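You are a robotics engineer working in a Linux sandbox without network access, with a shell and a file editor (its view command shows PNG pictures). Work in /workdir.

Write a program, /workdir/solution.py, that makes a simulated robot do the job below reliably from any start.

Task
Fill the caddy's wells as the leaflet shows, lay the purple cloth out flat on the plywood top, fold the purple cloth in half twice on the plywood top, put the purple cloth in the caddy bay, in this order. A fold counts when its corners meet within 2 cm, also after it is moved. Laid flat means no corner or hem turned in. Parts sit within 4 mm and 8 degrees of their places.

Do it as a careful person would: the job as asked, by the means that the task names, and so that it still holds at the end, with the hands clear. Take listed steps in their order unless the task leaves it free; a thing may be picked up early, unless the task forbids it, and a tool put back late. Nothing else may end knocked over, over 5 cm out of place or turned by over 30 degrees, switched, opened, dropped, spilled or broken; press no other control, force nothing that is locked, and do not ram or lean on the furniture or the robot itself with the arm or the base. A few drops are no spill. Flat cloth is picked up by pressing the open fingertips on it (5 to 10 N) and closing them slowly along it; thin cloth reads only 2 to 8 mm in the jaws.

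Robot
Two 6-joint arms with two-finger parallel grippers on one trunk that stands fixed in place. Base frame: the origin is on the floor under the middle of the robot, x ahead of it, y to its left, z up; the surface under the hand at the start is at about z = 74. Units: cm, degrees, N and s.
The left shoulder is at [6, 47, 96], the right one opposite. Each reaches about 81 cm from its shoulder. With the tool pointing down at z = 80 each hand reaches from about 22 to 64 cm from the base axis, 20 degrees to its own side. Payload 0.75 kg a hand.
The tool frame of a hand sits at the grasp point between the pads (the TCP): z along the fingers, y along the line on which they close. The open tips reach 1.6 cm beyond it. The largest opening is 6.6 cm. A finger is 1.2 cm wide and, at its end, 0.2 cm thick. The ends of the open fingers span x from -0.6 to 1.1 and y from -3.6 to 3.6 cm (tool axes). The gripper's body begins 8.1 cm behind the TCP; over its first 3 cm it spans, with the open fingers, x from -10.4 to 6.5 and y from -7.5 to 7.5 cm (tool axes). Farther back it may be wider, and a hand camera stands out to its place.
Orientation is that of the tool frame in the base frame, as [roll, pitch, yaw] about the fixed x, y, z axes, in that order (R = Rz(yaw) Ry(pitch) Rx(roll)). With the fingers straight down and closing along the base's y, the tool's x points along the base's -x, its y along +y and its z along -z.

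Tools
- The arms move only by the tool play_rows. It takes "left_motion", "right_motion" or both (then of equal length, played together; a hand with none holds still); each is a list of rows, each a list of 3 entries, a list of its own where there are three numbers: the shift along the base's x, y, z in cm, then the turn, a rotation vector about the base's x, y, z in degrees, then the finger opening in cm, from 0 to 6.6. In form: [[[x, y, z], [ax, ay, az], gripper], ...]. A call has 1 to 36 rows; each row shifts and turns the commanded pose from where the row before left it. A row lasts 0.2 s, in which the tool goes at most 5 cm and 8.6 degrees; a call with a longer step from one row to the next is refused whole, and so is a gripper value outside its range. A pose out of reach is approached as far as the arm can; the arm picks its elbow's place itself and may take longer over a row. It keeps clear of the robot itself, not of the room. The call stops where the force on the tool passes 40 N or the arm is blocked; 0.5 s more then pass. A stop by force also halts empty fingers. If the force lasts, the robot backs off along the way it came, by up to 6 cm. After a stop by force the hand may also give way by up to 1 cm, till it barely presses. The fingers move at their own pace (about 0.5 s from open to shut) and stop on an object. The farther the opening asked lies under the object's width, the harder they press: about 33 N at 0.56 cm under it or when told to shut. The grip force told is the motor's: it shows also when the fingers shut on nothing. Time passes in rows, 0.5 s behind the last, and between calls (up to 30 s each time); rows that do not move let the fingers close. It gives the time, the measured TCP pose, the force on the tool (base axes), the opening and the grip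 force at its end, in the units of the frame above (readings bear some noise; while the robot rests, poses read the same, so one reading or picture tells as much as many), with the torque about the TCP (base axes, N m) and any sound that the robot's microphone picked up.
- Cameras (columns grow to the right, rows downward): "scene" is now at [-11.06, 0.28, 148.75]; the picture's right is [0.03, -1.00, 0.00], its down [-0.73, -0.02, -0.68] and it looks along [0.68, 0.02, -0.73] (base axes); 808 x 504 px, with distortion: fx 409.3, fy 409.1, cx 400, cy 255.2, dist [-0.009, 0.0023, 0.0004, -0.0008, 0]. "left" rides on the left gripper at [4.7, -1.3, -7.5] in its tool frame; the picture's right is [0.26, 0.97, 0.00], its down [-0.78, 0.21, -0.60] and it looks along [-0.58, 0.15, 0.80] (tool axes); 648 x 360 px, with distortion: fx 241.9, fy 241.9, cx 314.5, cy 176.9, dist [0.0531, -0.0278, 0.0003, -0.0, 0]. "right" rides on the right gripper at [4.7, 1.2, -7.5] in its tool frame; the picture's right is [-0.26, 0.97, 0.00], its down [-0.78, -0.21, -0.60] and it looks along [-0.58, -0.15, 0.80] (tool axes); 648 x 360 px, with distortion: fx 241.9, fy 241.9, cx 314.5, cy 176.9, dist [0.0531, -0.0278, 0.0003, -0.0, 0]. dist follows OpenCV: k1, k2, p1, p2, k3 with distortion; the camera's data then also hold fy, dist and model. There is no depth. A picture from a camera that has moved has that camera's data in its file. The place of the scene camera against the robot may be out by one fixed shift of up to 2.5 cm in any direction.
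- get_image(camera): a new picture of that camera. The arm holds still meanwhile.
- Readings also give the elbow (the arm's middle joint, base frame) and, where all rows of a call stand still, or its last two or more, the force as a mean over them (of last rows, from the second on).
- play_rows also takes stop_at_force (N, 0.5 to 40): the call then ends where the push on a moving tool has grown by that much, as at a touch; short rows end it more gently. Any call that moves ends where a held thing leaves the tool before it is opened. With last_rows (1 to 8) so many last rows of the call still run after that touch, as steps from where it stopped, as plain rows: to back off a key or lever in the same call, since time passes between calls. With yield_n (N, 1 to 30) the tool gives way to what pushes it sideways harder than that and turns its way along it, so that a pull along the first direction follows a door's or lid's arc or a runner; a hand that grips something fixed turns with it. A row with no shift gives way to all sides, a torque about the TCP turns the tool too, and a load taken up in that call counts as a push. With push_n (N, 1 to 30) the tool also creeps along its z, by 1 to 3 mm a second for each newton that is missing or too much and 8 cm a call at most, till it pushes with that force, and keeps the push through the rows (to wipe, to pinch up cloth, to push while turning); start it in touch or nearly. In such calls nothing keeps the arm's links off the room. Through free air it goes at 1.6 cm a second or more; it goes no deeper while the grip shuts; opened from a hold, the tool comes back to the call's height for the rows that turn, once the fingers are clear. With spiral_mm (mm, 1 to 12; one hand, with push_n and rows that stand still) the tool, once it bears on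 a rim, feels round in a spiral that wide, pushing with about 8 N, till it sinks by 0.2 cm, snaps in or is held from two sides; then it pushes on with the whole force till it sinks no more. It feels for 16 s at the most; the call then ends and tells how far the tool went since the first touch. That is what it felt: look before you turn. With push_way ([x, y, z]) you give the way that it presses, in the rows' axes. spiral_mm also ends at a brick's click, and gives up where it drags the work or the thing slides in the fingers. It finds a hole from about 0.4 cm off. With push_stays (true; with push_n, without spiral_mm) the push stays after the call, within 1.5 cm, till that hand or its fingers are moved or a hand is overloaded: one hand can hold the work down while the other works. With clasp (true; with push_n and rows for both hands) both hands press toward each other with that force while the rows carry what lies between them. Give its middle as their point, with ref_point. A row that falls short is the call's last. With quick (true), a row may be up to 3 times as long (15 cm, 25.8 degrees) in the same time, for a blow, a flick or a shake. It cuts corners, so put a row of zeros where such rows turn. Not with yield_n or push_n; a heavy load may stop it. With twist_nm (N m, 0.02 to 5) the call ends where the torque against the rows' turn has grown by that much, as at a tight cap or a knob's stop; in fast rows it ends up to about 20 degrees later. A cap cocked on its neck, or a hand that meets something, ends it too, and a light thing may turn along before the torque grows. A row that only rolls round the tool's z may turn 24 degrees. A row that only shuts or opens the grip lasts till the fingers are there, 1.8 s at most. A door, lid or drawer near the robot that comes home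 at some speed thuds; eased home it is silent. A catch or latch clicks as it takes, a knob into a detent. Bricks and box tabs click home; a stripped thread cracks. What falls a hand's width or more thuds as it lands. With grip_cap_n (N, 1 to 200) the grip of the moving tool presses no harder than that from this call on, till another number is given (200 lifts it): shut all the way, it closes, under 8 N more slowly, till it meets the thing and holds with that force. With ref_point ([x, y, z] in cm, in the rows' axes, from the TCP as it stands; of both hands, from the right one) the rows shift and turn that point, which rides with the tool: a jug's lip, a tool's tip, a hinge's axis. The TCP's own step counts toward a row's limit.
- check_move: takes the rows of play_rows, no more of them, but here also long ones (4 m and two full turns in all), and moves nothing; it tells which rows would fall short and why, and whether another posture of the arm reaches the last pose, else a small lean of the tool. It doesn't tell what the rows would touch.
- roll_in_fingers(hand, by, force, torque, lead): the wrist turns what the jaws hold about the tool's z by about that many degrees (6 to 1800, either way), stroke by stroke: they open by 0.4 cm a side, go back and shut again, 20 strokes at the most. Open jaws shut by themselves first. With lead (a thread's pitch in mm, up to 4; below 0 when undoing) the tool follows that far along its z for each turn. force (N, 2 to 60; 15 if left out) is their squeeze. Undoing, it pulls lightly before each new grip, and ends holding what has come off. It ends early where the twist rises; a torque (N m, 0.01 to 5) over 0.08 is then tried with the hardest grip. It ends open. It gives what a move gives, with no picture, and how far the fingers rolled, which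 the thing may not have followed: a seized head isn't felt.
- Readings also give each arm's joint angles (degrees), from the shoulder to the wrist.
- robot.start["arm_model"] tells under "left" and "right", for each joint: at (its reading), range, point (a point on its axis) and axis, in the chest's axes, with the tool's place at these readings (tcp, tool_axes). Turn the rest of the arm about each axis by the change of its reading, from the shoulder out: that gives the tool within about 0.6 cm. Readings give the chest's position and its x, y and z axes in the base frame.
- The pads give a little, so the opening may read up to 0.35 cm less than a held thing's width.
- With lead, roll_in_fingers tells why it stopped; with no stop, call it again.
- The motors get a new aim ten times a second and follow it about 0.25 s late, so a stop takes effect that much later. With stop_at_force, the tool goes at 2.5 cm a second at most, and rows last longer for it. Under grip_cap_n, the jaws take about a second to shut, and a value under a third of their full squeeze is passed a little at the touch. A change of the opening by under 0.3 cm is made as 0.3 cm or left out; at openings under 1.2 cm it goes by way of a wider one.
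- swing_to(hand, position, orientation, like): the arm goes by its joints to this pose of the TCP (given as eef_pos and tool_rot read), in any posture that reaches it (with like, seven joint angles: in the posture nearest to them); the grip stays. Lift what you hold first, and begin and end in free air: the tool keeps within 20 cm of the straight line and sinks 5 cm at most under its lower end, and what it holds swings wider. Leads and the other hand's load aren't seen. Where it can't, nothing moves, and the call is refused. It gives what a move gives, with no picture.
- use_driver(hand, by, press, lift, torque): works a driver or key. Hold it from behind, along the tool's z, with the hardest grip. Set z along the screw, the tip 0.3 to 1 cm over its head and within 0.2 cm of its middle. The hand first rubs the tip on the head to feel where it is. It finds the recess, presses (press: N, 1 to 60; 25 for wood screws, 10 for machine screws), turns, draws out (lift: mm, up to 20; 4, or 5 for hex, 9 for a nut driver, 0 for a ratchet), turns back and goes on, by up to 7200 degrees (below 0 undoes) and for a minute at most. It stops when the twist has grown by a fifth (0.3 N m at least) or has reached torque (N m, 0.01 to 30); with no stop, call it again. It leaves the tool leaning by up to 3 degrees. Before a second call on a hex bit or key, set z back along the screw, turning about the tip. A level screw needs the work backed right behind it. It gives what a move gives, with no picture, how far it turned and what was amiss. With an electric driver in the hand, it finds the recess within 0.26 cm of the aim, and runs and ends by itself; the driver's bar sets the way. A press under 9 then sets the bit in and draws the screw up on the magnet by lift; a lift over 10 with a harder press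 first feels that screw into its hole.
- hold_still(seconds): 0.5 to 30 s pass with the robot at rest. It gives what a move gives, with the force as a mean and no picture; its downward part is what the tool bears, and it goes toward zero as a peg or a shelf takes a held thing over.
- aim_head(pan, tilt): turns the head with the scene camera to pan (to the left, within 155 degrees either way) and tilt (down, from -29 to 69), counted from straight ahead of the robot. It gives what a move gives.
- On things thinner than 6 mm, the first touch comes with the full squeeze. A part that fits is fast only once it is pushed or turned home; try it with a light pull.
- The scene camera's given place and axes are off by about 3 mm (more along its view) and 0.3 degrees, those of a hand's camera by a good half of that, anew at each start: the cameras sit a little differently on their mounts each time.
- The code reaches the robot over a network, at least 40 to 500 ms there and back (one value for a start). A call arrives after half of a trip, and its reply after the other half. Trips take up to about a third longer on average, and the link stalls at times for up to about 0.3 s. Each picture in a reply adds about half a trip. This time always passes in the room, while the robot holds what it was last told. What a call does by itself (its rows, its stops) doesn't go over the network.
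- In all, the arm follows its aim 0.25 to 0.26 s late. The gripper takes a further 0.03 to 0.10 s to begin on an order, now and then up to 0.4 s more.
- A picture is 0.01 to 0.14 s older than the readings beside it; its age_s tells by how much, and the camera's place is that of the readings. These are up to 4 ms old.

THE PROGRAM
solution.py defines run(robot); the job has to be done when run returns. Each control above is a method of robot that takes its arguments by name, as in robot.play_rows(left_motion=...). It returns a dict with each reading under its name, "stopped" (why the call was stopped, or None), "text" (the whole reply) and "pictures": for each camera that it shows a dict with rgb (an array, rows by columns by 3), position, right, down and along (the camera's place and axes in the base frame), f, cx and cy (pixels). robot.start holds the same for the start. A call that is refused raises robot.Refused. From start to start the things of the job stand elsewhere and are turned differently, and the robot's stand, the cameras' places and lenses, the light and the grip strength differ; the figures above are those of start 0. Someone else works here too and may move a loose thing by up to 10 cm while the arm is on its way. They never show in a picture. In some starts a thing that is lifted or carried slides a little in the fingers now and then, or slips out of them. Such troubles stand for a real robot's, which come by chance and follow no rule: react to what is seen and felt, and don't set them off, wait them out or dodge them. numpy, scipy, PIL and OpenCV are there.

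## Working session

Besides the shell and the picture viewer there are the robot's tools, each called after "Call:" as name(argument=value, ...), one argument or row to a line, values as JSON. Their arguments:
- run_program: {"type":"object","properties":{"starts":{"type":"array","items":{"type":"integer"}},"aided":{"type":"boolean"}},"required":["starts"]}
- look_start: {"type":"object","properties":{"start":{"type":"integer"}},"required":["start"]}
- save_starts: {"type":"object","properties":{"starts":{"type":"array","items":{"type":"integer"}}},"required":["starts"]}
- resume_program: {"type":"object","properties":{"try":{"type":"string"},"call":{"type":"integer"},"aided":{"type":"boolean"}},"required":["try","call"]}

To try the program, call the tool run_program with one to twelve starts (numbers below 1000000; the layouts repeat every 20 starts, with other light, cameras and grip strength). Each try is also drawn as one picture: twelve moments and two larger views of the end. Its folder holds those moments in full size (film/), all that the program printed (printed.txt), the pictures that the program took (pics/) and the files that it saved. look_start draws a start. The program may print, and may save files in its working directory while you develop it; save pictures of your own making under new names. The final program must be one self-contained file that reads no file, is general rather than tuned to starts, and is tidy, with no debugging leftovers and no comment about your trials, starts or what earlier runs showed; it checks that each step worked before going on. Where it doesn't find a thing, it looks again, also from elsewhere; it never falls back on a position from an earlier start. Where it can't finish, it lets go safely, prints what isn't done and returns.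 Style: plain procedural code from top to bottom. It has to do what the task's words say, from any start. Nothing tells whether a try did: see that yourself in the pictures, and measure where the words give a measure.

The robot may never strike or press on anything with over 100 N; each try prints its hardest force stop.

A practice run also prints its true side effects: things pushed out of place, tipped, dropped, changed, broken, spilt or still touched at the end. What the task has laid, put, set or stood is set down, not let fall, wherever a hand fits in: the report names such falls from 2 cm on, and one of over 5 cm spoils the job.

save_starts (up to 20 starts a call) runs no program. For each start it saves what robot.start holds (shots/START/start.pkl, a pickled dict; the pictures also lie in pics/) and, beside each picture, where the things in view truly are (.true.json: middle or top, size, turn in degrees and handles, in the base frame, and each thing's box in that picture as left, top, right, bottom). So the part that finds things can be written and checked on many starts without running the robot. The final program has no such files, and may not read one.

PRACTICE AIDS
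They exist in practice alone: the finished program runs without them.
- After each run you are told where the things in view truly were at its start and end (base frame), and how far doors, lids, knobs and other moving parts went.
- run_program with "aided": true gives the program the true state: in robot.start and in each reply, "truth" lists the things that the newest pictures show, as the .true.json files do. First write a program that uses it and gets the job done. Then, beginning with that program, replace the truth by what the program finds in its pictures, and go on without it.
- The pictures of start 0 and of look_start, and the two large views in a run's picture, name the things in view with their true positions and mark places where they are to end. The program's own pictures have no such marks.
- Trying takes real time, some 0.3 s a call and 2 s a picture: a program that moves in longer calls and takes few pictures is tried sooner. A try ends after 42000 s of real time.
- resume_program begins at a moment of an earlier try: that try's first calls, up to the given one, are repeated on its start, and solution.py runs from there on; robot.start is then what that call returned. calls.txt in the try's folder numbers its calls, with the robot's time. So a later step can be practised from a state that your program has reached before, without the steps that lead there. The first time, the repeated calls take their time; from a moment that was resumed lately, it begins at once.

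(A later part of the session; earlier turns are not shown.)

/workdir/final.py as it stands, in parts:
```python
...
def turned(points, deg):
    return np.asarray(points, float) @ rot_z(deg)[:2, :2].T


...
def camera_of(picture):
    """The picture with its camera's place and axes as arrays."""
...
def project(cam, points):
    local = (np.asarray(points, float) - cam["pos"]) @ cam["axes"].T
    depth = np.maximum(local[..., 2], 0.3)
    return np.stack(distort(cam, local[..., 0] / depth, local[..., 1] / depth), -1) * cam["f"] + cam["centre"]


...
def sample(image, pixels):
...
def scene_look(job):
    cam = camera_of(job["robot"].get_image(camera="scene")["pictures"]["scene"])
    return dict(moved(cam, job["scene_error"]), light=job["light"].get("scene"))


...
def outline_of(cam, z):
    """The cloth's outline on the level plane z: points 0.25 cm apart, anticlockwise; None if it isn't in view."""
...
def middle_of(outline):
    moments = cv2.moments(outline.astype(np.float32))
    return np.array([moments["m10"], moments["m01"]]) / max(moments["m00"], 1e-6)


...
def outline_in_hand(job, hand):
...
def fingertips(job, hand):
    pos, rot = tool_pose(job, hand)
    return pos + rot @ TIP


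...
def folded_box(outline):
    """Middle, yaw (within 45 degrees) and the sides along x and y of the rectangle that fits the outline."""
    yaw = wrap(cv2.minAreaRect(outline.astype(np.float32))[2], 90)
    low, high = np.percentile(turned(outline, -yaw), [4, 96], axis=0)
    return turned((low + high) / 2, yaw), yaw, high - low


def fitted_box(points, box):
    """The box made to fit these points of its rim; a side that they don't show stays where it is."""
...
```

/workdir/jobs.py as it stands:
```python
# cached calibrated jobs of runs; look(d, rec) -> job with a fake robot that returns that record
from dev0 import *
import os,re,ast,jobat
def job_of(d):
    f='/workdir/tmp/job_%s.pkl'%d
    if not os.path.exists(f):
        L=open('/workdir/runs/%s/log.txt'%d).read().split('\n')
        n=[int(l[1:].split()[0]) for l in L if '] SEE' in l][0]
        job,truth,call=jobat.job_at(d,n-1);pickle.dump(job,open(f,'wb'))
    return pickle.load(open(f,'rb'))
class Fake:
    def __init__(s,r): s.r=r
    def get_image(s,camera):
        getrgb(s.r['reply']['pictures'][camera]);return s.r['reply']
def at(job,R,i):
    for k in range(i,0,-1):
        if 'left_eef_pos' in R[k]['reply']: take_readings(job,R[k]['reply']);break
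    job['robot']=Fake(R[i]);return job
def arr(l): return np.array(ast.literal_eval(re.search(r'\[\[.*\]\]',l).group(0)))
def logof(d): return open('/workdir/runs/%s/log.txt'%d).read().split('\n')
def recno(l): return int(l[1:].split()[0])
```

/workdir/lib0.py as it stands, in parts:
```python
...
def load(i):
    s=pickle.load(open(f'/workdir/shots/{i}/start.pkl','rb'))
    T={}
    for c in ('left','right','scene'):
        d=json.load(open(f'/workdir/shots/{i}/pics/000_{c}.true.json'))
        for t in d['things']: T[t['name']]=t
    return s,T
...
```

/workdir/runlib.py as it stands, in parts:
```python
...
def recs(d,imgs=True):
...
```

View /workdir/runs/071_start253/film.png

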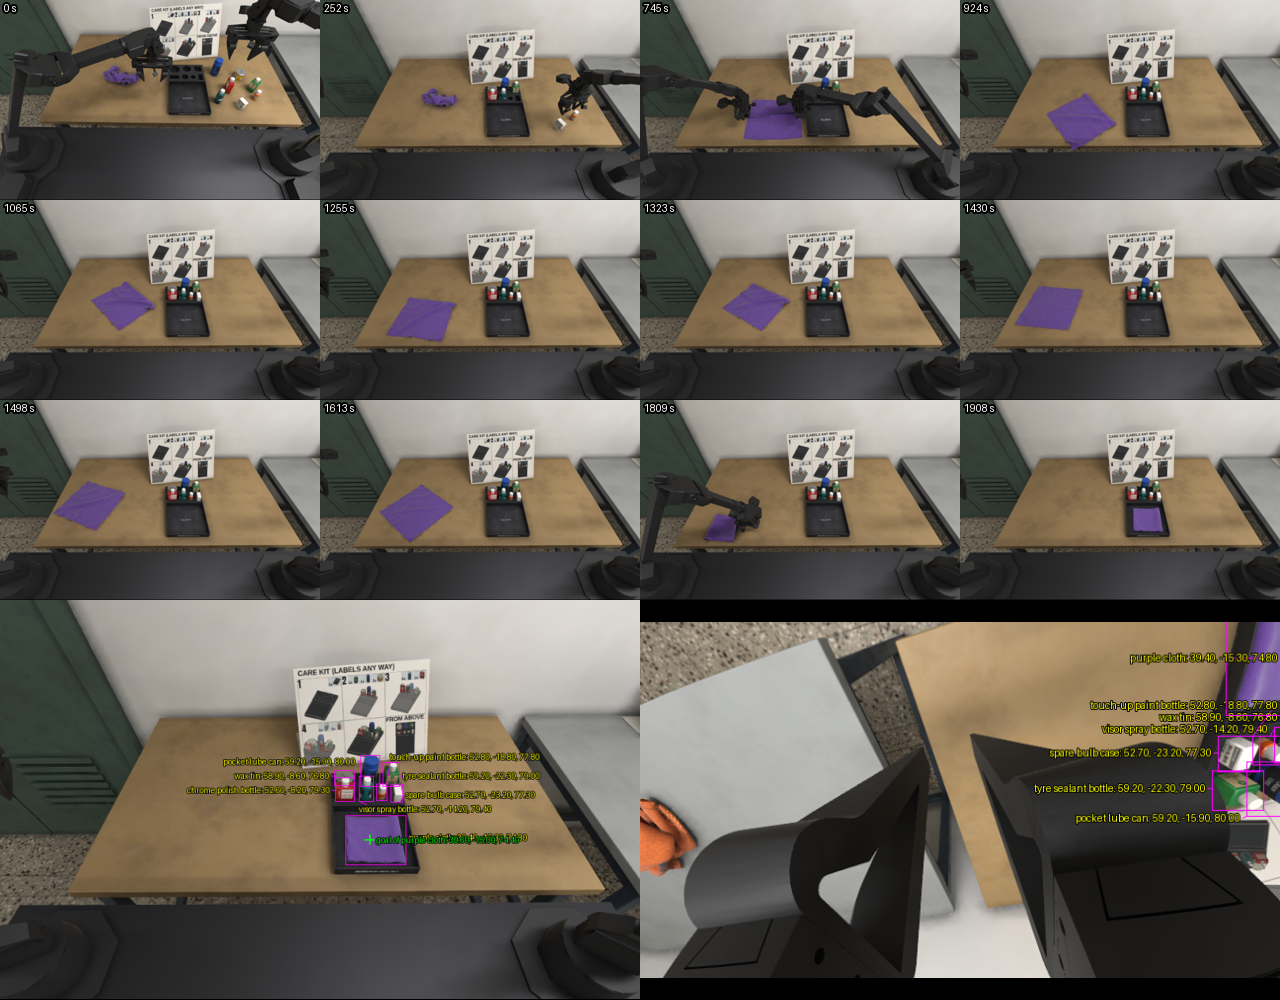

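View /workdir/tmp/a.png

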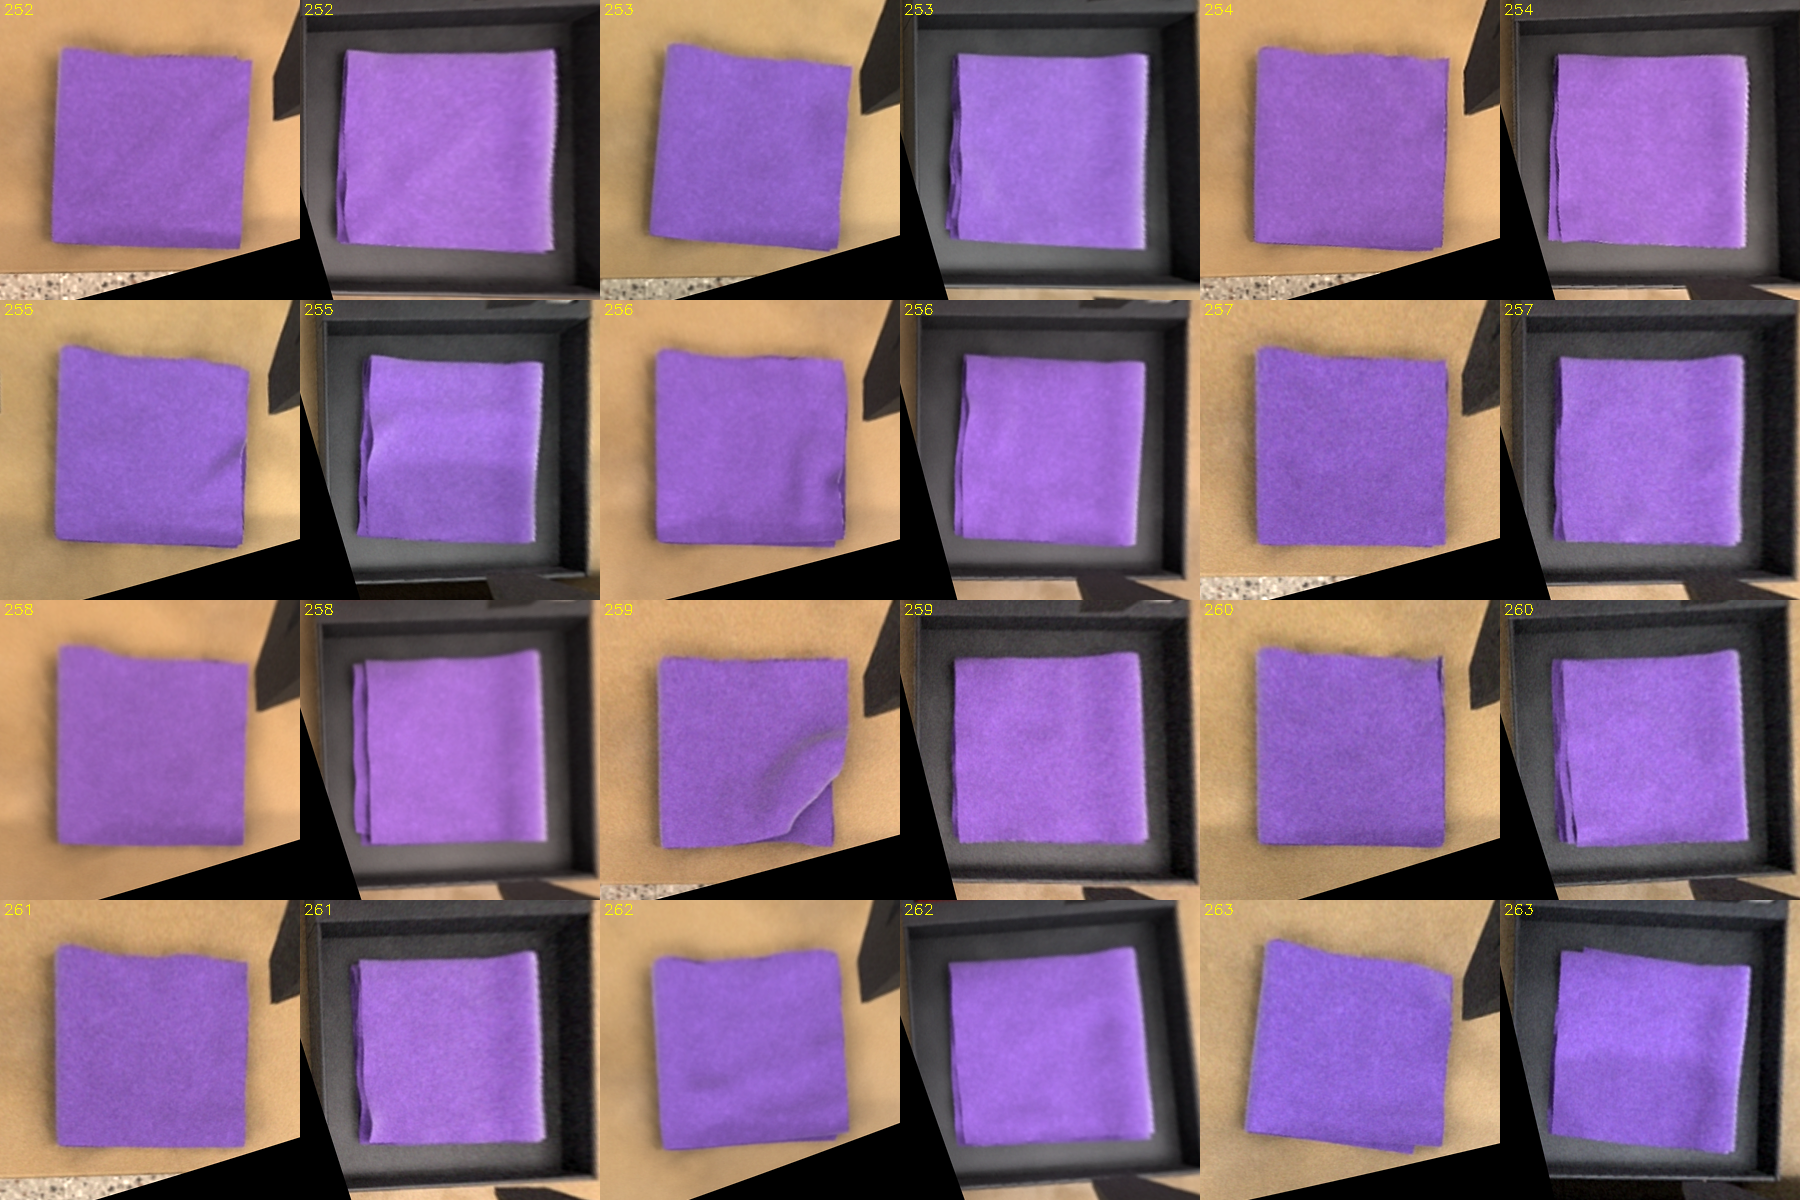

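```bash
cd /workdir && grep -n "^def fill_wells" -A45 final.py; grep -n "^def settle_in_bay" -A18 final.py
```

```text
1883:def fill_wells(job):
1884-    """Put the parts into their wells in the leaflet's order, coming back to any that others have stood in the way of."""
1885-    survey(job)
1886-    for name in [name for step in LEAFLET_STEPS + (PARTS,) for name in 2 * tuple(step)]:
1887-        for _ in range(3):
1888-            if name in job["seated"]:
1889-                break
1890-            if name not in job["loose"] or not transfer_part(job, name):
1891-                survey(job, {other: pose for other, pose in job["loose"].items() if other != name})
1892-    return len(job["seated"]) == len(PARTS)
1893-
1894-
1895-# -------------------------------------------------------- seeing the cloth
1896-
1897-CLOTH_SIDE = 30.0
1898-HALF = CLOTH_SIDE / 2
1899-
1900-
1901-def neutral_of(cam):
1902-    """The camera's colour cast, read from the grey things in the picture."""
1903-    values = tints(cam, 0)[::3, ::3].reshape(-1, 2)
1904-    neutral = np.zeros(2)
1905-    for width in (0.2, 0.12, 0.08):
1906-        near = values[np.linalg.norm(values - neutral, axis=1) < width]
1907-        if len(near) > 100:
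1908-            neutral = np.median(near, 0)
1909-    return neutral.astype(np.float32)
1910-
1911-
1912-def purple_mask(cam):
1913-    """The pixels of the largest purple thing in the picture."""
1914-    red, blue = np.moveaxis(tints(cam, neutral_of(cam)), 2, 0)
1915-    loose = cv2.morphologyEx(((blue > 0.08) & (red > 0.03)).astype(np.uint8), cv2.MORPH_OPEN, np.ones((2, 2), np.uint8))
1916-    loose = np.roll(loose, (-1, -1), (0, 1)) | loose
1917-    loose &= ((blue > 0.08) & (red > 0.03))
1918-    count, labels = cv2.connectedComponents(cv2.morphologyEx(loose, cv2.MORPH_CLOSE, np.ones((3, 3), np.uint8)))
1919-    sure = np.bincount(labels[(blue > 0.3) & (red > 0.14) & (red < blue + 0.15)], minlength=count)
1920-    sure[0] = 0
1921-    return ndimage.binary_fill_holes((sure > max(40, 0.15 * sure.max()))[labels]).astype(np.uint8)
1922-
1923-
1924-def outline_of(cam, z):
1925-    """The cloth's outline on the level plane z: points 0.25 cm apart, anticlockwise; None if it isn't in view."""
1926-    smooth = cv2.GaussianBlur(cv2.resize(purple_mask(cam) * 255, None, fx=3, fy=3, interpolation=cv2.INTER_LINEAR), (0, 0), 1.2)
1927-    contours, _ = cv2.findContours((smooth > 110).astype(np.uint8), cv2.RETR_EXTERNAL, cv2.CHAIN_APPROX_NONE)
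1928-    if not contours:
2991:def settle_in_bay(job, size):
2992-    """Draw the folded cloth off the bay's left wall if it lies on that. Gives whether it then lies in the bay."""
2993-    for tries_left in (2, 1, 0):
2994-        box, _ = box_from_above(job, (bay_middle(job), job["caddy"]["yaw"], size), -90)
2995-        if box is None:
2996-            return False
2997-        right = box[0] - turned([0, box[2][1] / 2], box[1])
2998-        offset = turned(right - bay_middle(job), -job["caddy"]["yaw"]) + [0, SEEN_IN_BAY]
2999-        if not (tries_left and 1.2 < offset[1] < 8):
3000-            break
3001-        park(job, "left")
3002-        way = direction(job["caddy"]["yaw"] - 90)
3003-        slide(job, right - 2.5 * way, right + (offset[1] - 2.5) * way, "right", 1.3)
3004-        park(job, "right")
3005-    return np.abs(offset).max() < 2.3 and box[2].max() < 18.5
3006-
3007-
3008-# ------------------------------------------------------------ the whole job
3009-
```

```bash
cd /workdir; ls runs/071_start259/pics | grep png | sort -n | tail -22 | tr '\n' ' '; echo; ls runs/071_start263/pics | grep png | sort -n | tail -16 | tr '\n' ' '; cat > t153.py <<'E'
import sys,cv2,numpy as np,glob
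ims=[]
for a in sys.argv[1:]:
    s,n=a.split(':');f=glob.glob('runs/071_start%s/pics/%s_*.png'%(s,n))[0];im=cv2.imread(f)
    if 'scene' in f: im=cv2.resize(im[230:350,110:326],(648,360),interpolation=cv2.INTER_CUBIC)
    im=np.clip(im*(190/np.percentile(im.mean(2),90)),0,255).astype(np.uint8);cv2.putText(im,a,(3,14),0,.5,(0,255,255),1);ims.append(im)
while len(ims)%3: ims.append(ims[0]*0)
cv2.imwrite('tmp/a.png',np.vstack([np.hstack(ims[k:k+3]) for k in range(0,len(ims),3)]))
E
```

```text
496_left.png 502_scene.png 508_scene.png 510_left.png 512_left.png 515_right.png 517_left.png 534_scene.png 536_left.png 538_left.png 545_left.png 560_scene.png 571_scene.png 582_scene.png 583_left.png 585_left.png 589_left.png 596_left.png 603_left.png 611_left.png 617_scene.png 625_left.png 
350_left.png 366_scene.png 368_left.png 370_left.png 377_left.png 384_left.png 397_scene.png 398_left.png 400_left.png 404_left.png 411_left.png 419_left.png 426_left.png 433_left.png 440_scene.png 447_left.png 
```

```bash
cd /workdir && python3 t153.py 259:534 259:538 259:545 259:560 259:571 259:582 259:583 259:585 259:589 263:377 263:384 263:397 263:398 263:400 263:404
```

```text
(no output)
```

View /workdir/tmp/a.png

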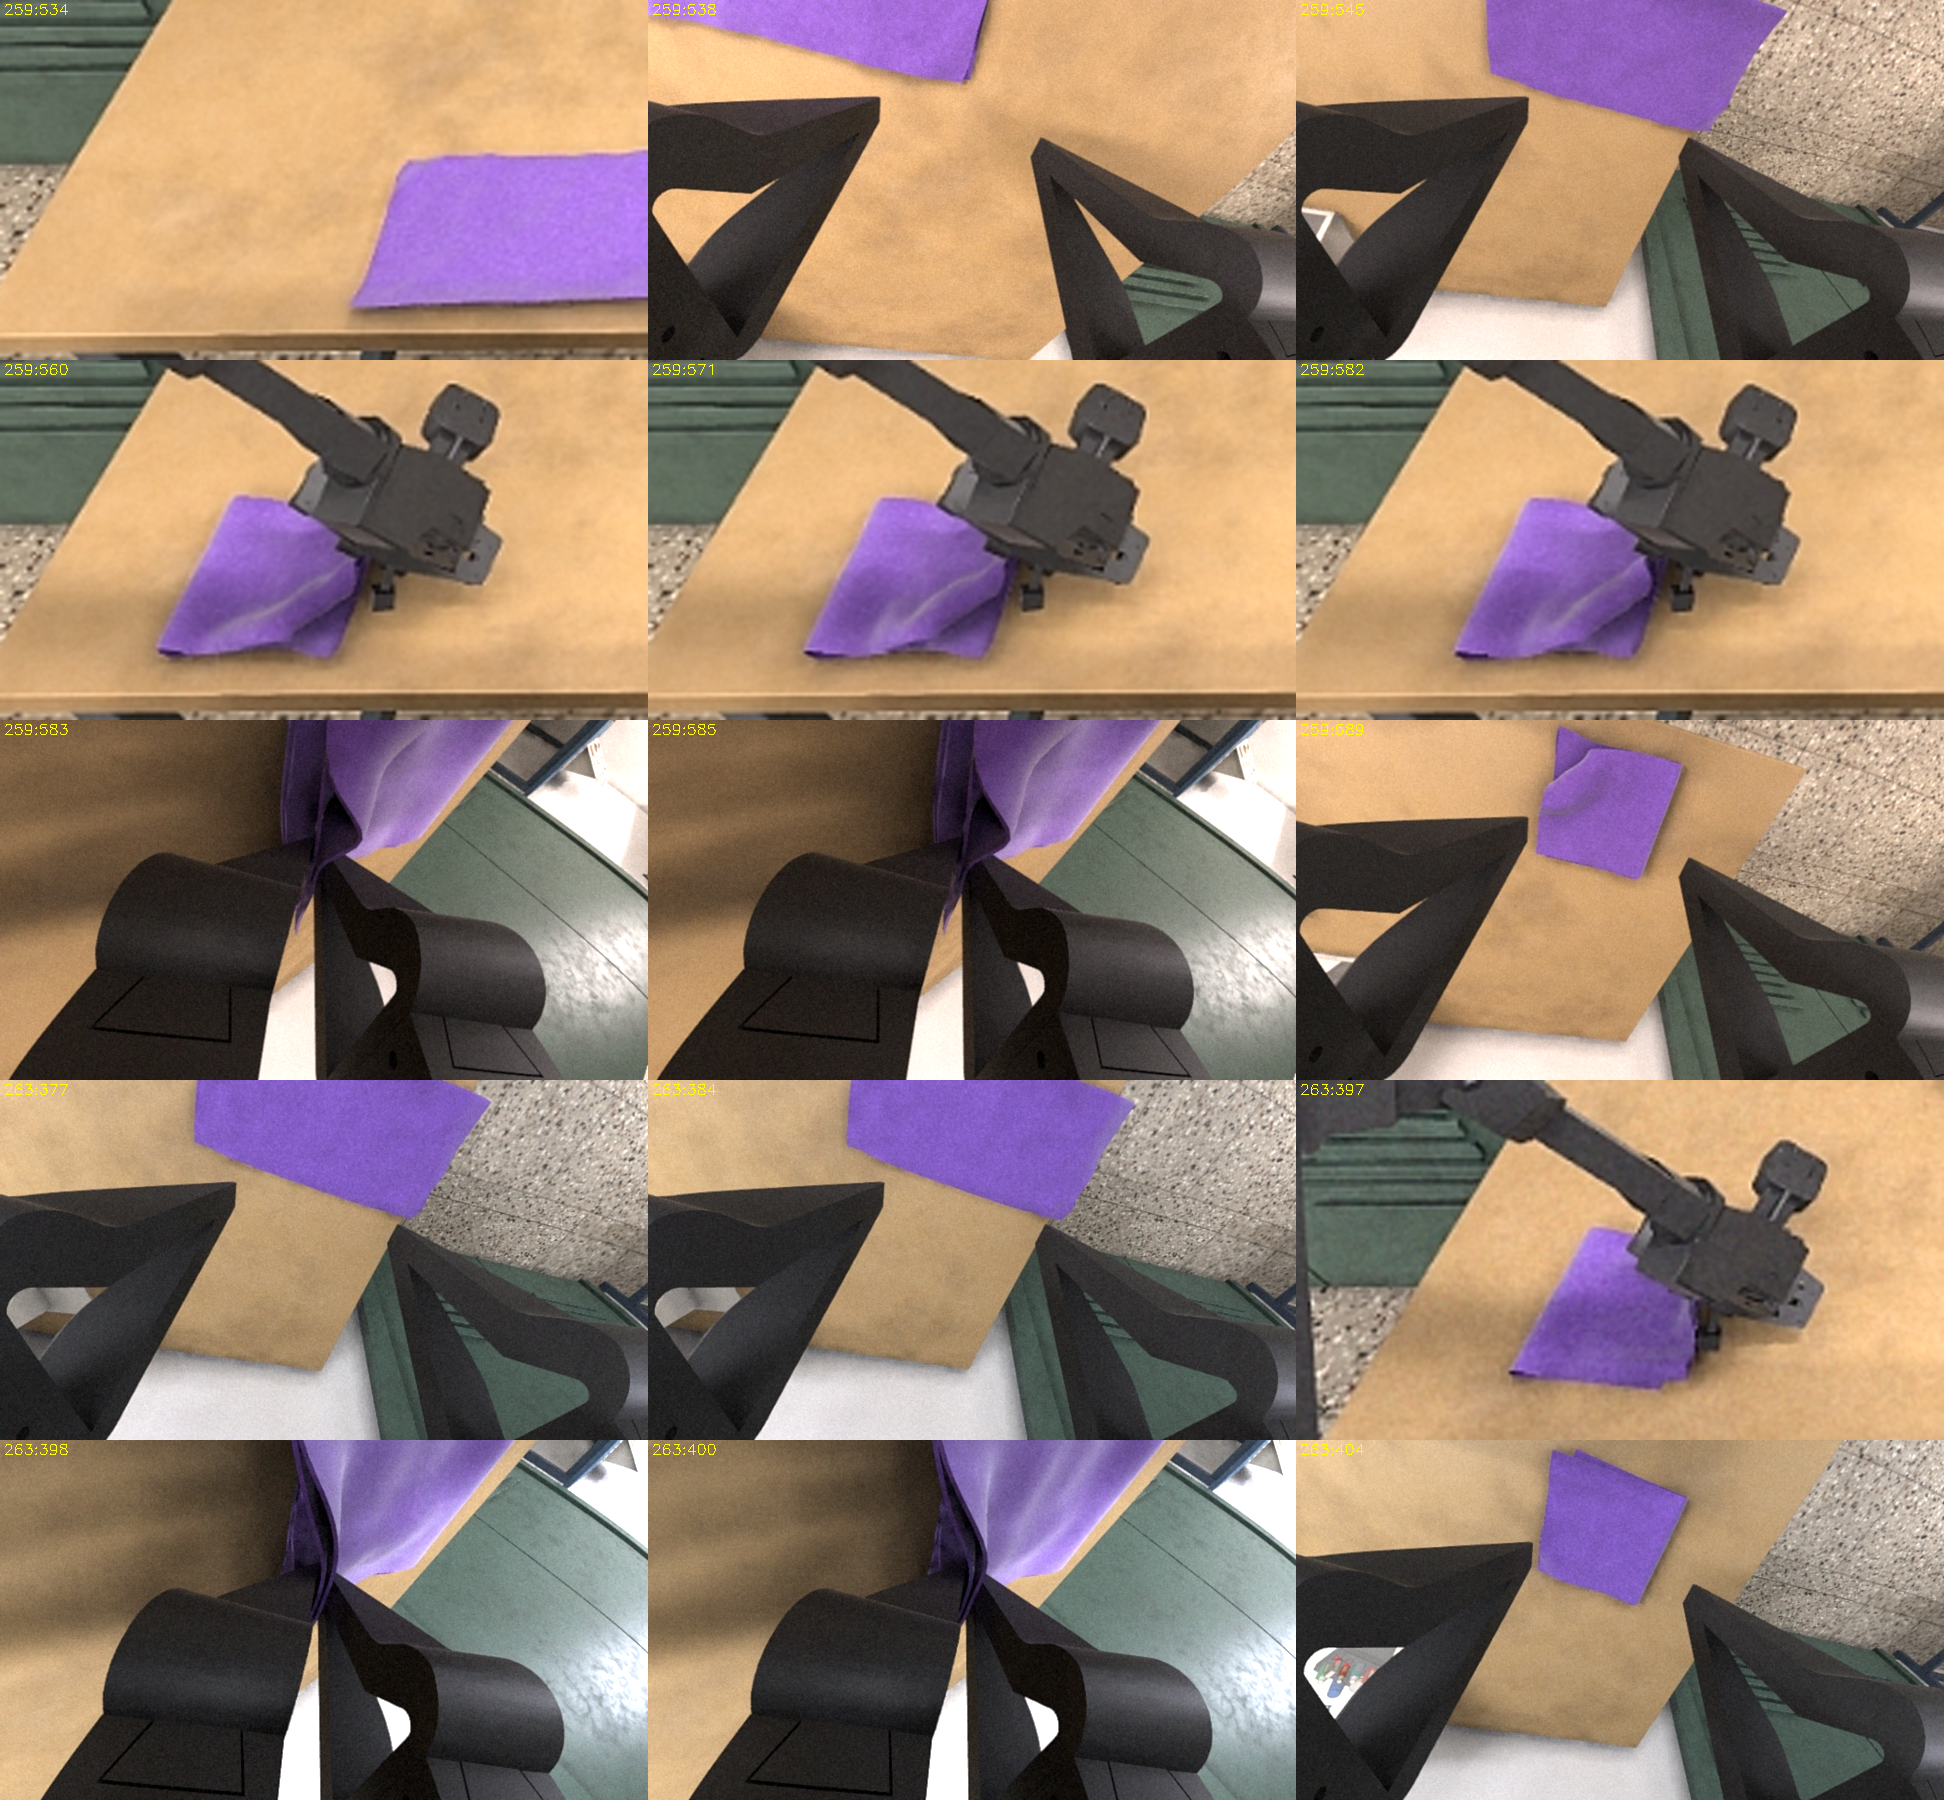

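```bash
cd /workdir && cat > t154.py <<'E'
# fold 2: lower end and the upper half's edge in the hand's picture against the true lead
import re,ast,glob,sys,numpy as np
from jobs import *
from t71 import arr as arr2
def feats(job,yaw):
    o,sn,cam=outline_in_hand(job,"left");tips=fingertips(job,"left")[:2]
    ac,g=turned(tips-o[sn],-yaw).T;gap=np.median(g[(np.abs(ac)<8)&(g>-.7)&(g<4.5)])
    gaps=np.arange(-3,3.5,0.05);out=[gap]
    for lo,hi in ((2.6,3.3),(1.8,2.5)):
        G,A=np.meshgrid(gaps,np.linspace(lo,hi,6),indexing='ij')
        pl=tips-turned(np.c_[A.ravel(),G.ravel()],yaw)
        px=project(cam,np.c_[pl,np.full(len(pl),job['table']+0.2)])
        sh=np.log(sample(cam['rgb'].astype(np.float32),px).reshape(len(gaps),-1).mean(1)+8)
        fall=-ndimage.gaussian_filter1d(sh,3,order=1)
        out+=[gaps[np.argmax(fall)],fall.max()]
    return out,cam
rows=[];ims=[]
for d in sorted(sum([glob.glob('runs/%s_start*'%r) for r in sys.argv[1:]],[])):
    L=open(d+'/log.txt').read().split('\n')
    k=[i for i,l in enumerate(L) if 'GAPS fold2' in l]
    if not k: continue
    k=k[-1];j=[i for i,l in enumerate(L[:k]) if 'GAPS fold1' in l][-1]
    f=arr2(L[j]);o=np.argsort(f[:,1]);r,l_=o[:2],o[2:]
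    for l in L[j:k]:
        m=re.search(r'FLAPS (laid 2) left tip (\[.*?\]) hold ([\d.]+) (.*) top',l)
        if m: hold=float(m[3]);i=recno(l)
        if '] overhang' in l: yaw=float(l.split()[5])
    al=np.array([-np.sin(np.radians(yaw)),np.cos(np.radians(yaw))])
    c=arr2(L[k]);cy=c[:,:2]@al;lead=cy[r].mean()-cy[l_].mean()
    R=recs(d,False);job=job_of(d[5:])
    for l in L[:k]:
        if '] felt' in l and recno(l)<i: job['left']['errors'][8]-=0.7*np.clip(float(l.split()[-1])-.3,-.5,.5)
    while 'left' not in R[i]['reply']['pictures']: i-=1
    at(job,R,i);v,cam=feats(job,yaw)
    v=[lead,hold]+v;rows.append(v);print(d[-3:],'lead %5.2f hold %.2f gap %5.2f | edge %5.2f (%.3f) nearer %5.2f (%.3f)'%tuple(v),'width %.2f'%(v[2]-v[3]))
A=np.array(rows);A[:,1]=np.interp(A[:,1],(.21,.24),(0,1));pickle.dump(A,open('tmp/t154.pkl','wb'));print(A[:,0].std())
for cols in ([2],[2,1],[2,3],[2,5],[2,3,1],[2,3,5],[2,3,5,1]):
    X=np.c_[A[:,cols],np.ones(len(A))];w=np.linalg.lstsq(X,A[:,0],rcond=None)[0];print(cols,w.round(2),(A[:,0]-X@w).std().round(2))
E
timeout 550 python3 t154.py 066 070
```

```text
220 lead -0.07 hold 0.21 gap  1.26 | edge -0.70 (0.084) nearer -1.10 (0.101) width 1.96
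222 lead  0.55 hold 0.23 gap  1.12 | edge -0.70 (0.093) nearer -0.85 (0.115) width 1.82
223 lead  0.85 hold 0.24 gap  1.24 | edge -0.95 (0.081) nearer -1.55 (0.059) width 2.19
224 lead  0.96 hold 0.24 gap  0.80 | edge -0.70 (0.061) nearer -0.90 (0.083) width 1.50
226 lead  0.81 hold 0.24 gap  1.21 | edge -0.00 (0.058) nearer -0.85 (0.063) width 1.21
230 lead -0.50 hold 0.23 gap  1.59 | edge -0.80 (0.076) nearer -1.20 (0.084) width 2.39
231 lead  0.44 hold 0.22 gap  1.16 | edge -1.05 (0.111) nearer -1.45 (0.126) width 2.21
232 lead -0.40 hold 0.22 gap  1.29 | edge -0.65 (0.073) nearer -1.10 (0.069) width 1.94
233 lead  0.92 hold 0.23 gap  1.56 | edge -1.70 (0.171) nearer -1.70 (0.115) width 3.26
236 lead  0.43 hold 0.25 gap  1.05 | edge -0.95 (0.097) nearer -1.20 (0.109) width 2.00
239 lead -0.36 hold 0.22 gap  1.12 | edge -0.60 (0.083) nearer -0.90 (0.098) width 1.72
240 lead  0.41 hold 0.22 gap  0.56 | edge -1.15 (0.067) nearer -1.50 (0.105) width 1.71
241 lead -0.19 hold 0.21 gap  0.87 | edge -0.80 (0.120) nearer -1.10 (0.135) width 1.67
242 lead  1.31 hold 0.25 gap  1.14 | edge  0.15 (0.069) nearer -0.25 (0.094) width 0.99
244 lead -0.20 hold 0.24 gap  1.58 | edge -1.95 (0.095) nearer -2.50 (0.156) width 3.53
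246 lead  1.10 hold 0.30 gap  1.06 | edge -0.30 (0.096) nearer -1.40 (0.099) width 1.36
247 lead  0.05 hold 0.28 gap  1.60 | edge -0.50 (0.104) nearer -0.55 (0.124) width 2.10
248 lead  0.25 hold 0.24 gap  0.73 | edge -1.05 (0.085) nearer -1.45 (0.094) width 1.78
249 lead -1.36 hold 0.22 gap  1.59 | edge -1.35 (0.087) nearer -1.70 (0.155) width 2.94
250 lead -0.74 hold 0.27 gap  1.99 | edge -0.75 (0.126) nearer -1.15 (0.155) width 2.74
251 lead -0.66 hold 0.21 gap  1.64 | edge -0.75 (0.097) nearer -1.10 (0.133) width 2.39
0.6835424172401333
[2] [-1.02  1.44] 0.59
[2, 1] [-1.07  0.95  0.88] 0.47
[2, 3] [-0.94  0.33  1.62] 0.57
[2, 5] [-0.97  0.24  1.68] 0.58
[2, 3, 1] [-1.01  0.23  0.91  1.03] 0.45
[2, 3, 5] [-0.93  0.53 -0.23  1.49] 0.56
[2, 3, 5, 1] [-1.01  0.18  0.06  0.92  1.06] 0.45
```

```bash
cd /workdir && cat > t155.py <<'E'
# fold 2: how far the near corner reaches beyond the fingertips, by the head; and the near side's length after the release
import re,ast,glob,sys,numpy as np
from jobs import *
from t71 import arr as arr2
rows=[]
for d in sorted(sum([glob.glob('runs/%s_start*'%r) for r in sys.argv[1:]],[])):
    L=open(d+'/log.txt').read().split('\n')
    k=[i for i,l in enumerate(L) if 'GAPS fold2' in l]
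    if not k: continue
    k=k[-1];j=[i for i,l in enumerate(L[:k]) if 'GAPS fold1' in l][-1]
    f=arr2(L[j]);o=np.argsort(f[:,1]);r,l_=o[:2],o[2:]
    for l in L[j:k]:
        m=re.search(r'FLAPS (laid 2) left tip (\[.*?\]) hold ([\d.]+) (.*) top',l)
        if m: hold=float(m[3]);i=recno(l)
        if '] overhang' in l: yaw=float(l.split()[5])
        if '] TUCK' in l: it=recno(l)
        if '] box (' in l: box=eval(l[l.index('box')+4:l.rindex(')')+1],{'array':np.array,'np':np});ib=recno(l)
    al=np.array([-np.sin(np.radians(yaw)),np.cos(np.radians(yaw))])
    c=arr2(L[k]);cy=c[:,:2]@al;lead=cy[r].mean()-cy[l_].mean();worst=max(np.linalg.norm(a-b) for a in c for b in c)
    R=recs(d,False);job=job_of(d[5:])
    for l in L[:k]:
        if '] felt' in l and recno(l)<i: job['left']['errors'][8]-=0.7*np.clip(float(l.split()[-1])-.3,-.5,.5)
    while 'left' not in R[i]['reply']['pictures']: i-=1
    at(job,R,i);o,sn,cam=outline_in_hand(job,"left");tips=fingertips(job,"left")[:2]
    ac,g=turned(tips-o[sn],-yaw).T;gap=np.median(g[(np.abs(ac)<8)&(g>-.7)&(g<4.5)])
    while 'scene' not in R[it]['reply']['pictures']: it-=1
    at(job,R,it);o=outline_of(scene_look(job),job['table']+0.3);ac,g=turned(tips-o,-yaw).T
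    band=(ac>ac.max()-3.5)&(ac<ac.max()-1.0)&(g>-3);reach=np.median(g[band])
    while 'left' not in R[ib]['reply']['pictures']: ib-=1
    at(job,R,ib);o,sn,cam=outline_in_hand(job,"left");P=turned(o-box[0],-box[1]);band=(P[:,0]<P[:,0].min()+3.5)&(P[:,0]>P[:,0].min()+1.2)
    near=np.median(P[band&(P[:,1]>0),1])-np.median(P[band&(P[:,1]<0),1])
    v=[lead,worst,hold,gap,reach,reach-gap,box[2][1],near];rows.append(v)
for v in sorted(rows): print('lead %5.2f worst %.2f hold %.2f gap %5.2f reach %5.2f over %5.2f | size %.2f near side %.2f'%tuple(v))
A=np.array(rows);A[:,2]=np.interp(A[:,2],(.21,.24),(0,1))
for cols in ([3,2],[3,4],[3,4,2]):
    X=np.c_[A[:,cols],np.ones(len(A))];w=np.linalg.lstsq(X,A[:,0],rcond=None)[0];print(cols,w.round(2),(A[:,0]-X@w).std().round(2))
E
timeout 550 python3 t155.py 066 070
```

```text
Traceback (most recent call last):
  File "/workdir/t155.py", line 26, in <module>
    while 'scene' not in R[it]['reply']['pictures']: it-=1
                           ^^
NameError: name 'it' is not defined
```

```bash
cd /workdir && sed -i "s/hold=float(m\[3\]);i=recno(l)$/hold=float(m[3]);i=it=recno(l)/" t155.py && timeout 550 python3 t155.py 066 070
```

```text
lead -1.36 worst 2.15 hold 0.22 gap  1.59 reach  1.95 over  0.36 | size 15.14 near side 15.14
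lead -0.74 worst 2.30 hold 0.27 gap  1.99 reach  2.14 over  0.15 | size 15.29 near side 15.20
lead -0.66 worst 1.41 hold 0.21 gap  1.64 reach  1.69 over  0.06 | size 15.05 near side 15.09
lead -0.50 worst 1.52 hold 0.23 gap  1.59 reach  1.65 over  0.06 | size 15.08 near side 15.13
lead -0.40 worst 0.91 hold 0.22 gap  1.29 reach  1.33 over  0.04 | size 15.28 near side 15.33
lead -0.36 worst 1.77 hold 0.22 gap  1.12 reach  1.27 over  0.15 | size 15.06 near side 15.35
lead -0.20 worst 1.68 hold 0.24 gap  1.58 reach  1.72 over  0.14 | size 15.30 near side 15.23
lead -0.19 worst 1.42 hold 0.21 gap  0.87 reach  1.10 over  0.23 | size 15.37 near side 15.49
lead -0.07 worst 0.92 hold 0.21 gap  1.26 reach  1.33 over  0.07 | size 15.16 near side 15.14
lead  0.05 worst 0.97 hold 0.28 gap  1.60 reach  1.52 over -0.08 | size 15.36 near side 15.28
lead  0.25 worst 1.10 hold 0.24 gap  0.73 reach  1.30 over  0.58 | size 15.47 near side 15.47
lead  0.41 worst 1.46 hold 0.22 gap  0.56 reach  0.80 over  0.24 | size 15.56 near side 15.56
lead  0.43 worst 0.73 hold 0.25 gap  1.05 reach  1.51 over  0.46 | size 15.73 near side 15.66
lead  0.44 worst 1.35 hold 0.22 gap  1.16 reach  2.10 over  0.94 | size 15.56 near side 15.66
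lead  0.55 worst 1.87 hold 0.23 gap  1.12 reach  1.05 over -0.07 | size 15.15 near side 14.29
lead  0.81 worst 1.01 hold 0.24 gap  1.21 reach  1.90 over  0.68 | size 15.57 near side 15.57
lead  0.85 worst 1.65 hold 0.24 gap  1.24 reach  1.92 over  0.68 | size 15.75 near side 15.89
lead  0.92 worst 1.58 hold 0.23 gap  1.56 reach  2.07 over  0.51 | size 15.59 near side 15.56
lead  0.96 worst 1.88 hold 0.24 gap  0.80 reach  1.06 over  0.26 | size 15.29 near side 14.58
lead  1.10 worst 1.68 hold 0.30 gap  1.06 reach  1.38 over  0.33 | size 15.30 near side 15.41
lead  1.31 worst 1.75 hold 0.25 gap  1.14 reach  1.87 over  0.73 | size 15.47 near side 15.56
[3, 2] [-1.07  0.95  0.88] 0.47
[3, 4] [-1.79  0.99  0.86] 0.52
[3, 4, 2] [-1.57  0.65  0.81  0.58] 0.43
```

```bash
cd /workdir && cat > t156.py <<'E'
import glob,json,sys,numpy as np,cv2
import final as S
num=lambda f:int(f.split('/')[-1].split('_')[0])
def cam_of(f):
    j=json.load(open(f[:-4]+'.json'));j['rgb']=cv2.imread(f)[:,:,::-1].copy();return S.camera_of(j)
def top(cam,c,half,z,n=300):
    g=np.linspace(half,-half,n);X,Y=np.meshgrid(c[0]+g,c[1]+g,indexing='ij')
    u=S.project(cam,np.c_[X.ravel(),Y.ravel(),np.full(X.size,z)]).reshape(n,n,2).astype(np.float32)
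    im=cv2.remap(cam['rgb'],u[...,0],u[...,1],cv2.INTER_CUBIC)
    return np.clip(im*(170/np.percentile(im.mean(2),90)),0,255).astype(np.uint8)
tiles=[]
for d in sorted(glob.glob('runs/%s_start*'%sys.argv[1])):
    sc=sorted(glob.glob(d+'/pics/*_scene.png'),key=num);le=sorted(glob.glob(d+'/pics/*_left.png'),key=num)
    after=[f for f in le if num(sc[-1])>num(f)>num(sc[-2]) and json.load(open(f[:-4]+'.json'))['position'][2]>95]
    print(d[-3:],end=' ')
    for f in after:
        cam=cam_of(f);o=S.outline_of(cam,74.2);b=S.fitted_box(o,S.folded_box(o));print(b[2].round(2),end=' ')
        if d[-3:] in sys.argv[2:]:
            im=top(cam,S.middle_of(o),12,74.3);cv2.putText(im,d[-3:]+':%d'%num(f),(3,14),0,.5,(255,255,0),1);tiles.append(im)
    print()
while len(tiles)%5: tiles.append(tiles[0]*0)
cv2.imwrite('tmp/a.png',np.vstack([np.hstack(tiles[k:k+5]) for k in range(0,len(tiles),5)])[:,:,::-1])
E
timeout 300 python3 t156.py 071 259 263; sed -n '/^def corner_notch/,/^$/p' src/fold.py; sed -n '/^def best_tip/,/^def [a-z_]*(job, [a-z]*, goal/p' src/flatten.py | head -75
```

```text
252 [15.67 15.59] [15.37 15.3 ] [15.49 15.62] [15.62 15.53] 
253 [15.32 15.31] [14.94 15.27] [14.96 15.3 ] [15.1  15.17] 
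254 [15.74 15.54] [15.46 15.42] [15.54 15.5 ] [15.58 15.53] 
255 [15.21 15.42] [15.24 15.19] [14.92 15.3 ] [14.85 15.37] [14.83 15.32] 
256 [15.38 15.49] [15.2  15.35] [15.1  15.39] [15.11 15.33] 
257 [15.37 15.53] [15.39 15.3 ] [15.07 15.43] [15.09 15.37] [15.1  15.48] 
258 [15.28 15.39] [15.13 15.4 ] [15.18 15.28] [15.19 15.18] [15.16 15.3 ] 
259 [15.17 15.27] [14.97 15.25] [15.22 15.35] [15.38 15.01] 
260 [15.52 15.27] [15.33 15.45] [15.22 15.19] [15.13 15.26] 
261 [15.67 15.61] [15.43 15.54] [15.35 15.53] [15.33 15.36] [15.33 15.6 ] 
262 [15.36 15.33] [15.01 15.2 ] [14.95 15.35] [15.1  15.28] 
263 [15.34 15.77] [15.39 15.6 ] [14.92 15.67] [14.91 15.66] [14.95 15.66] 
def corner_notch(job, strip, side):
    """How deep the outline is notched at one of the strip's open corners, as it is where the two layers lie askew."""
    middle, yaw, size = strip
    corner = middle + turned(size / 2 * [1, side], yaw)
    outline, seen, _ = close_outline(job, "left", corner, 21, tool_rot(0))
    points = outline[seen & (np.linalg.norm(outline - corner, axis=1) < 3.3)]
    depths = depths_in(cv2.convexHull(np.vstack([points, middle]).astype(np.float32)), points)
    note("NOTCH", side, max(depths, default=0.0), len(points))
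    return max(depths, default=0.0)
def best_tip(job, outline, last, aside):
    """The tip to lift the cloth by: sharp, within reach, and far from where it was last held or else from its middle.

    With aside, it is the one farthest from the cloth's longest chord instead."""
    anchor = middle_of(outline) - 3 if last is None else last
    room, tips = room_maps(job)[1], tips_of(outline, bluntest=175)
    first = outline[np.argmax(np.linalg.norm(outline - middle_of(outline), axis=1))]
    across = turned(unit(outline[np.argmax(np.linalg.norm(outline - first, axis=1))] - first), 90)
    return max(tips, key=lambda tip: (2 * abs((tip["xy"] - first) @ across) if aside else np.linalg.norm(tip["xy"] - anchor))
               - tip["angle"] / 20 - 3 * excess_at(room, as_complex([tip["xy"] + 3 * direction(tip["inward"])]))[0])


def tuck_of(outline, cloth, aim):
    """Of the stretches of the rim that are turned in, the one that faces most nearly toward aim: its heading, middle and width."""
    normals, ways, lacks = as_complex(normals_of(outline)), np.arange(0, 360, 3), cloth["lacks"]
    shares = np.exp(-(wrap(np.angle(normals, deg=True) - ways[:, None]) / 15) ** 2) * lacks ** 2
    weights = shares.sum(1)
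    peaks = np.flatnonzero((weights == ndimage.maximum_filter1d(weights, 15, mode="wrap")) & (weights > 0.4 * weights.max()))
    share = shares[peaks[np.argmin(np.abs(wrap(ways[peaks] - aim)))]]
    facing, middle = np.angle(share @ normals, deg=True), middle_of(outline)
    far = np.average(outline - middle, 0, share) @ direction(facing)
    return facing, middle + far * direction(facing), lacks[share > 0.2 * share.max()].max()


def corner_of(_, cloth, aim):
    """Of the corners of the cloth's square, the one that points most nearly toward aim: its heading, place and no width."""
    middle, yaw = cloth["square"]
    facing = aim + wrap(yaw + 45 - aim, 90)
    return facing, middle + CORNER_REACH * direction(facing), 0.0


def bring_round(job, outline, part_of, aim, goal, facing):
    """Slide the cloth till the part of its rim that now faces toward aim lies near the goal with that facing.

    Gives that part's heading, place and width, and the outline; or None."""
    for _ in range(10):
        cloth = cloth_model(job, outline, False, 0.8)
        if part_of is tuck_of and not cloth["lack"].any():
            break
        aim, place, width = part_of(outline, cloth, aim)
        note("tuck", aim, place, width, "goal", goal)
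        if abs(wrap(aim - facing)) < 22 and np.linalg.norm(place - goal) < 6.5:
            return aim, place, width, outline
        aim += slide_toward(job, dict(cloth, lack=0 * cloth["lack"], square=(place, aim)), (goal, facing), 360)
        outline = look_at_cloth(job)
        if outline is None:
            break
        _see(job, area_of(outline) / 900, 0, -1)  # DEV
    return None


def bring_to_edge(job, outline, part_of, aim):
    x = max(near_edge(job) + 23, 45)
    return bring_round(job, outline, part_of, aim, np.array([x, left_edge(job, x) - 5]), 90)


def open_over_edge(job, outline, aim):
    """Push a tucked stretch of the rim over the top's left edge, let it drop open there, and draw the cloth back.

    A wide flap is left alone, for its weight would pull the cloth off the top."""
    brought = bring_to_edge(job, outline, tuck_of, aim)
    if brought is not None and brought[2] < 9.5 and area_of(brought[3]) > 0.8 * CLOTH_SIDE ** 2:
        aim, place, width, outline = brought
        start = place - direction(aim) * (np.clip(width, 2, 7) + 6.1)
        end = np.array([place[0], left_edge(job, place[0]) - 2.3])
        shove(job, start, aim - 90, wrap(90 - aim), end, np.clip(width - 1, 4, 6))
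        job["facing"] += 90 - aim
        opposite = end - [0, np.max((start - outline) @ direction(aim)) - 4]
        slide(job, opposite, opposite - [0, 20])


def corner_view(job, corner, azimuths):
    """The handiest pose from which the left hand's camera sees a corner aslant, looking along one of these azimuths; or None."""
    views = []
    for azimuth in azimuths:
```

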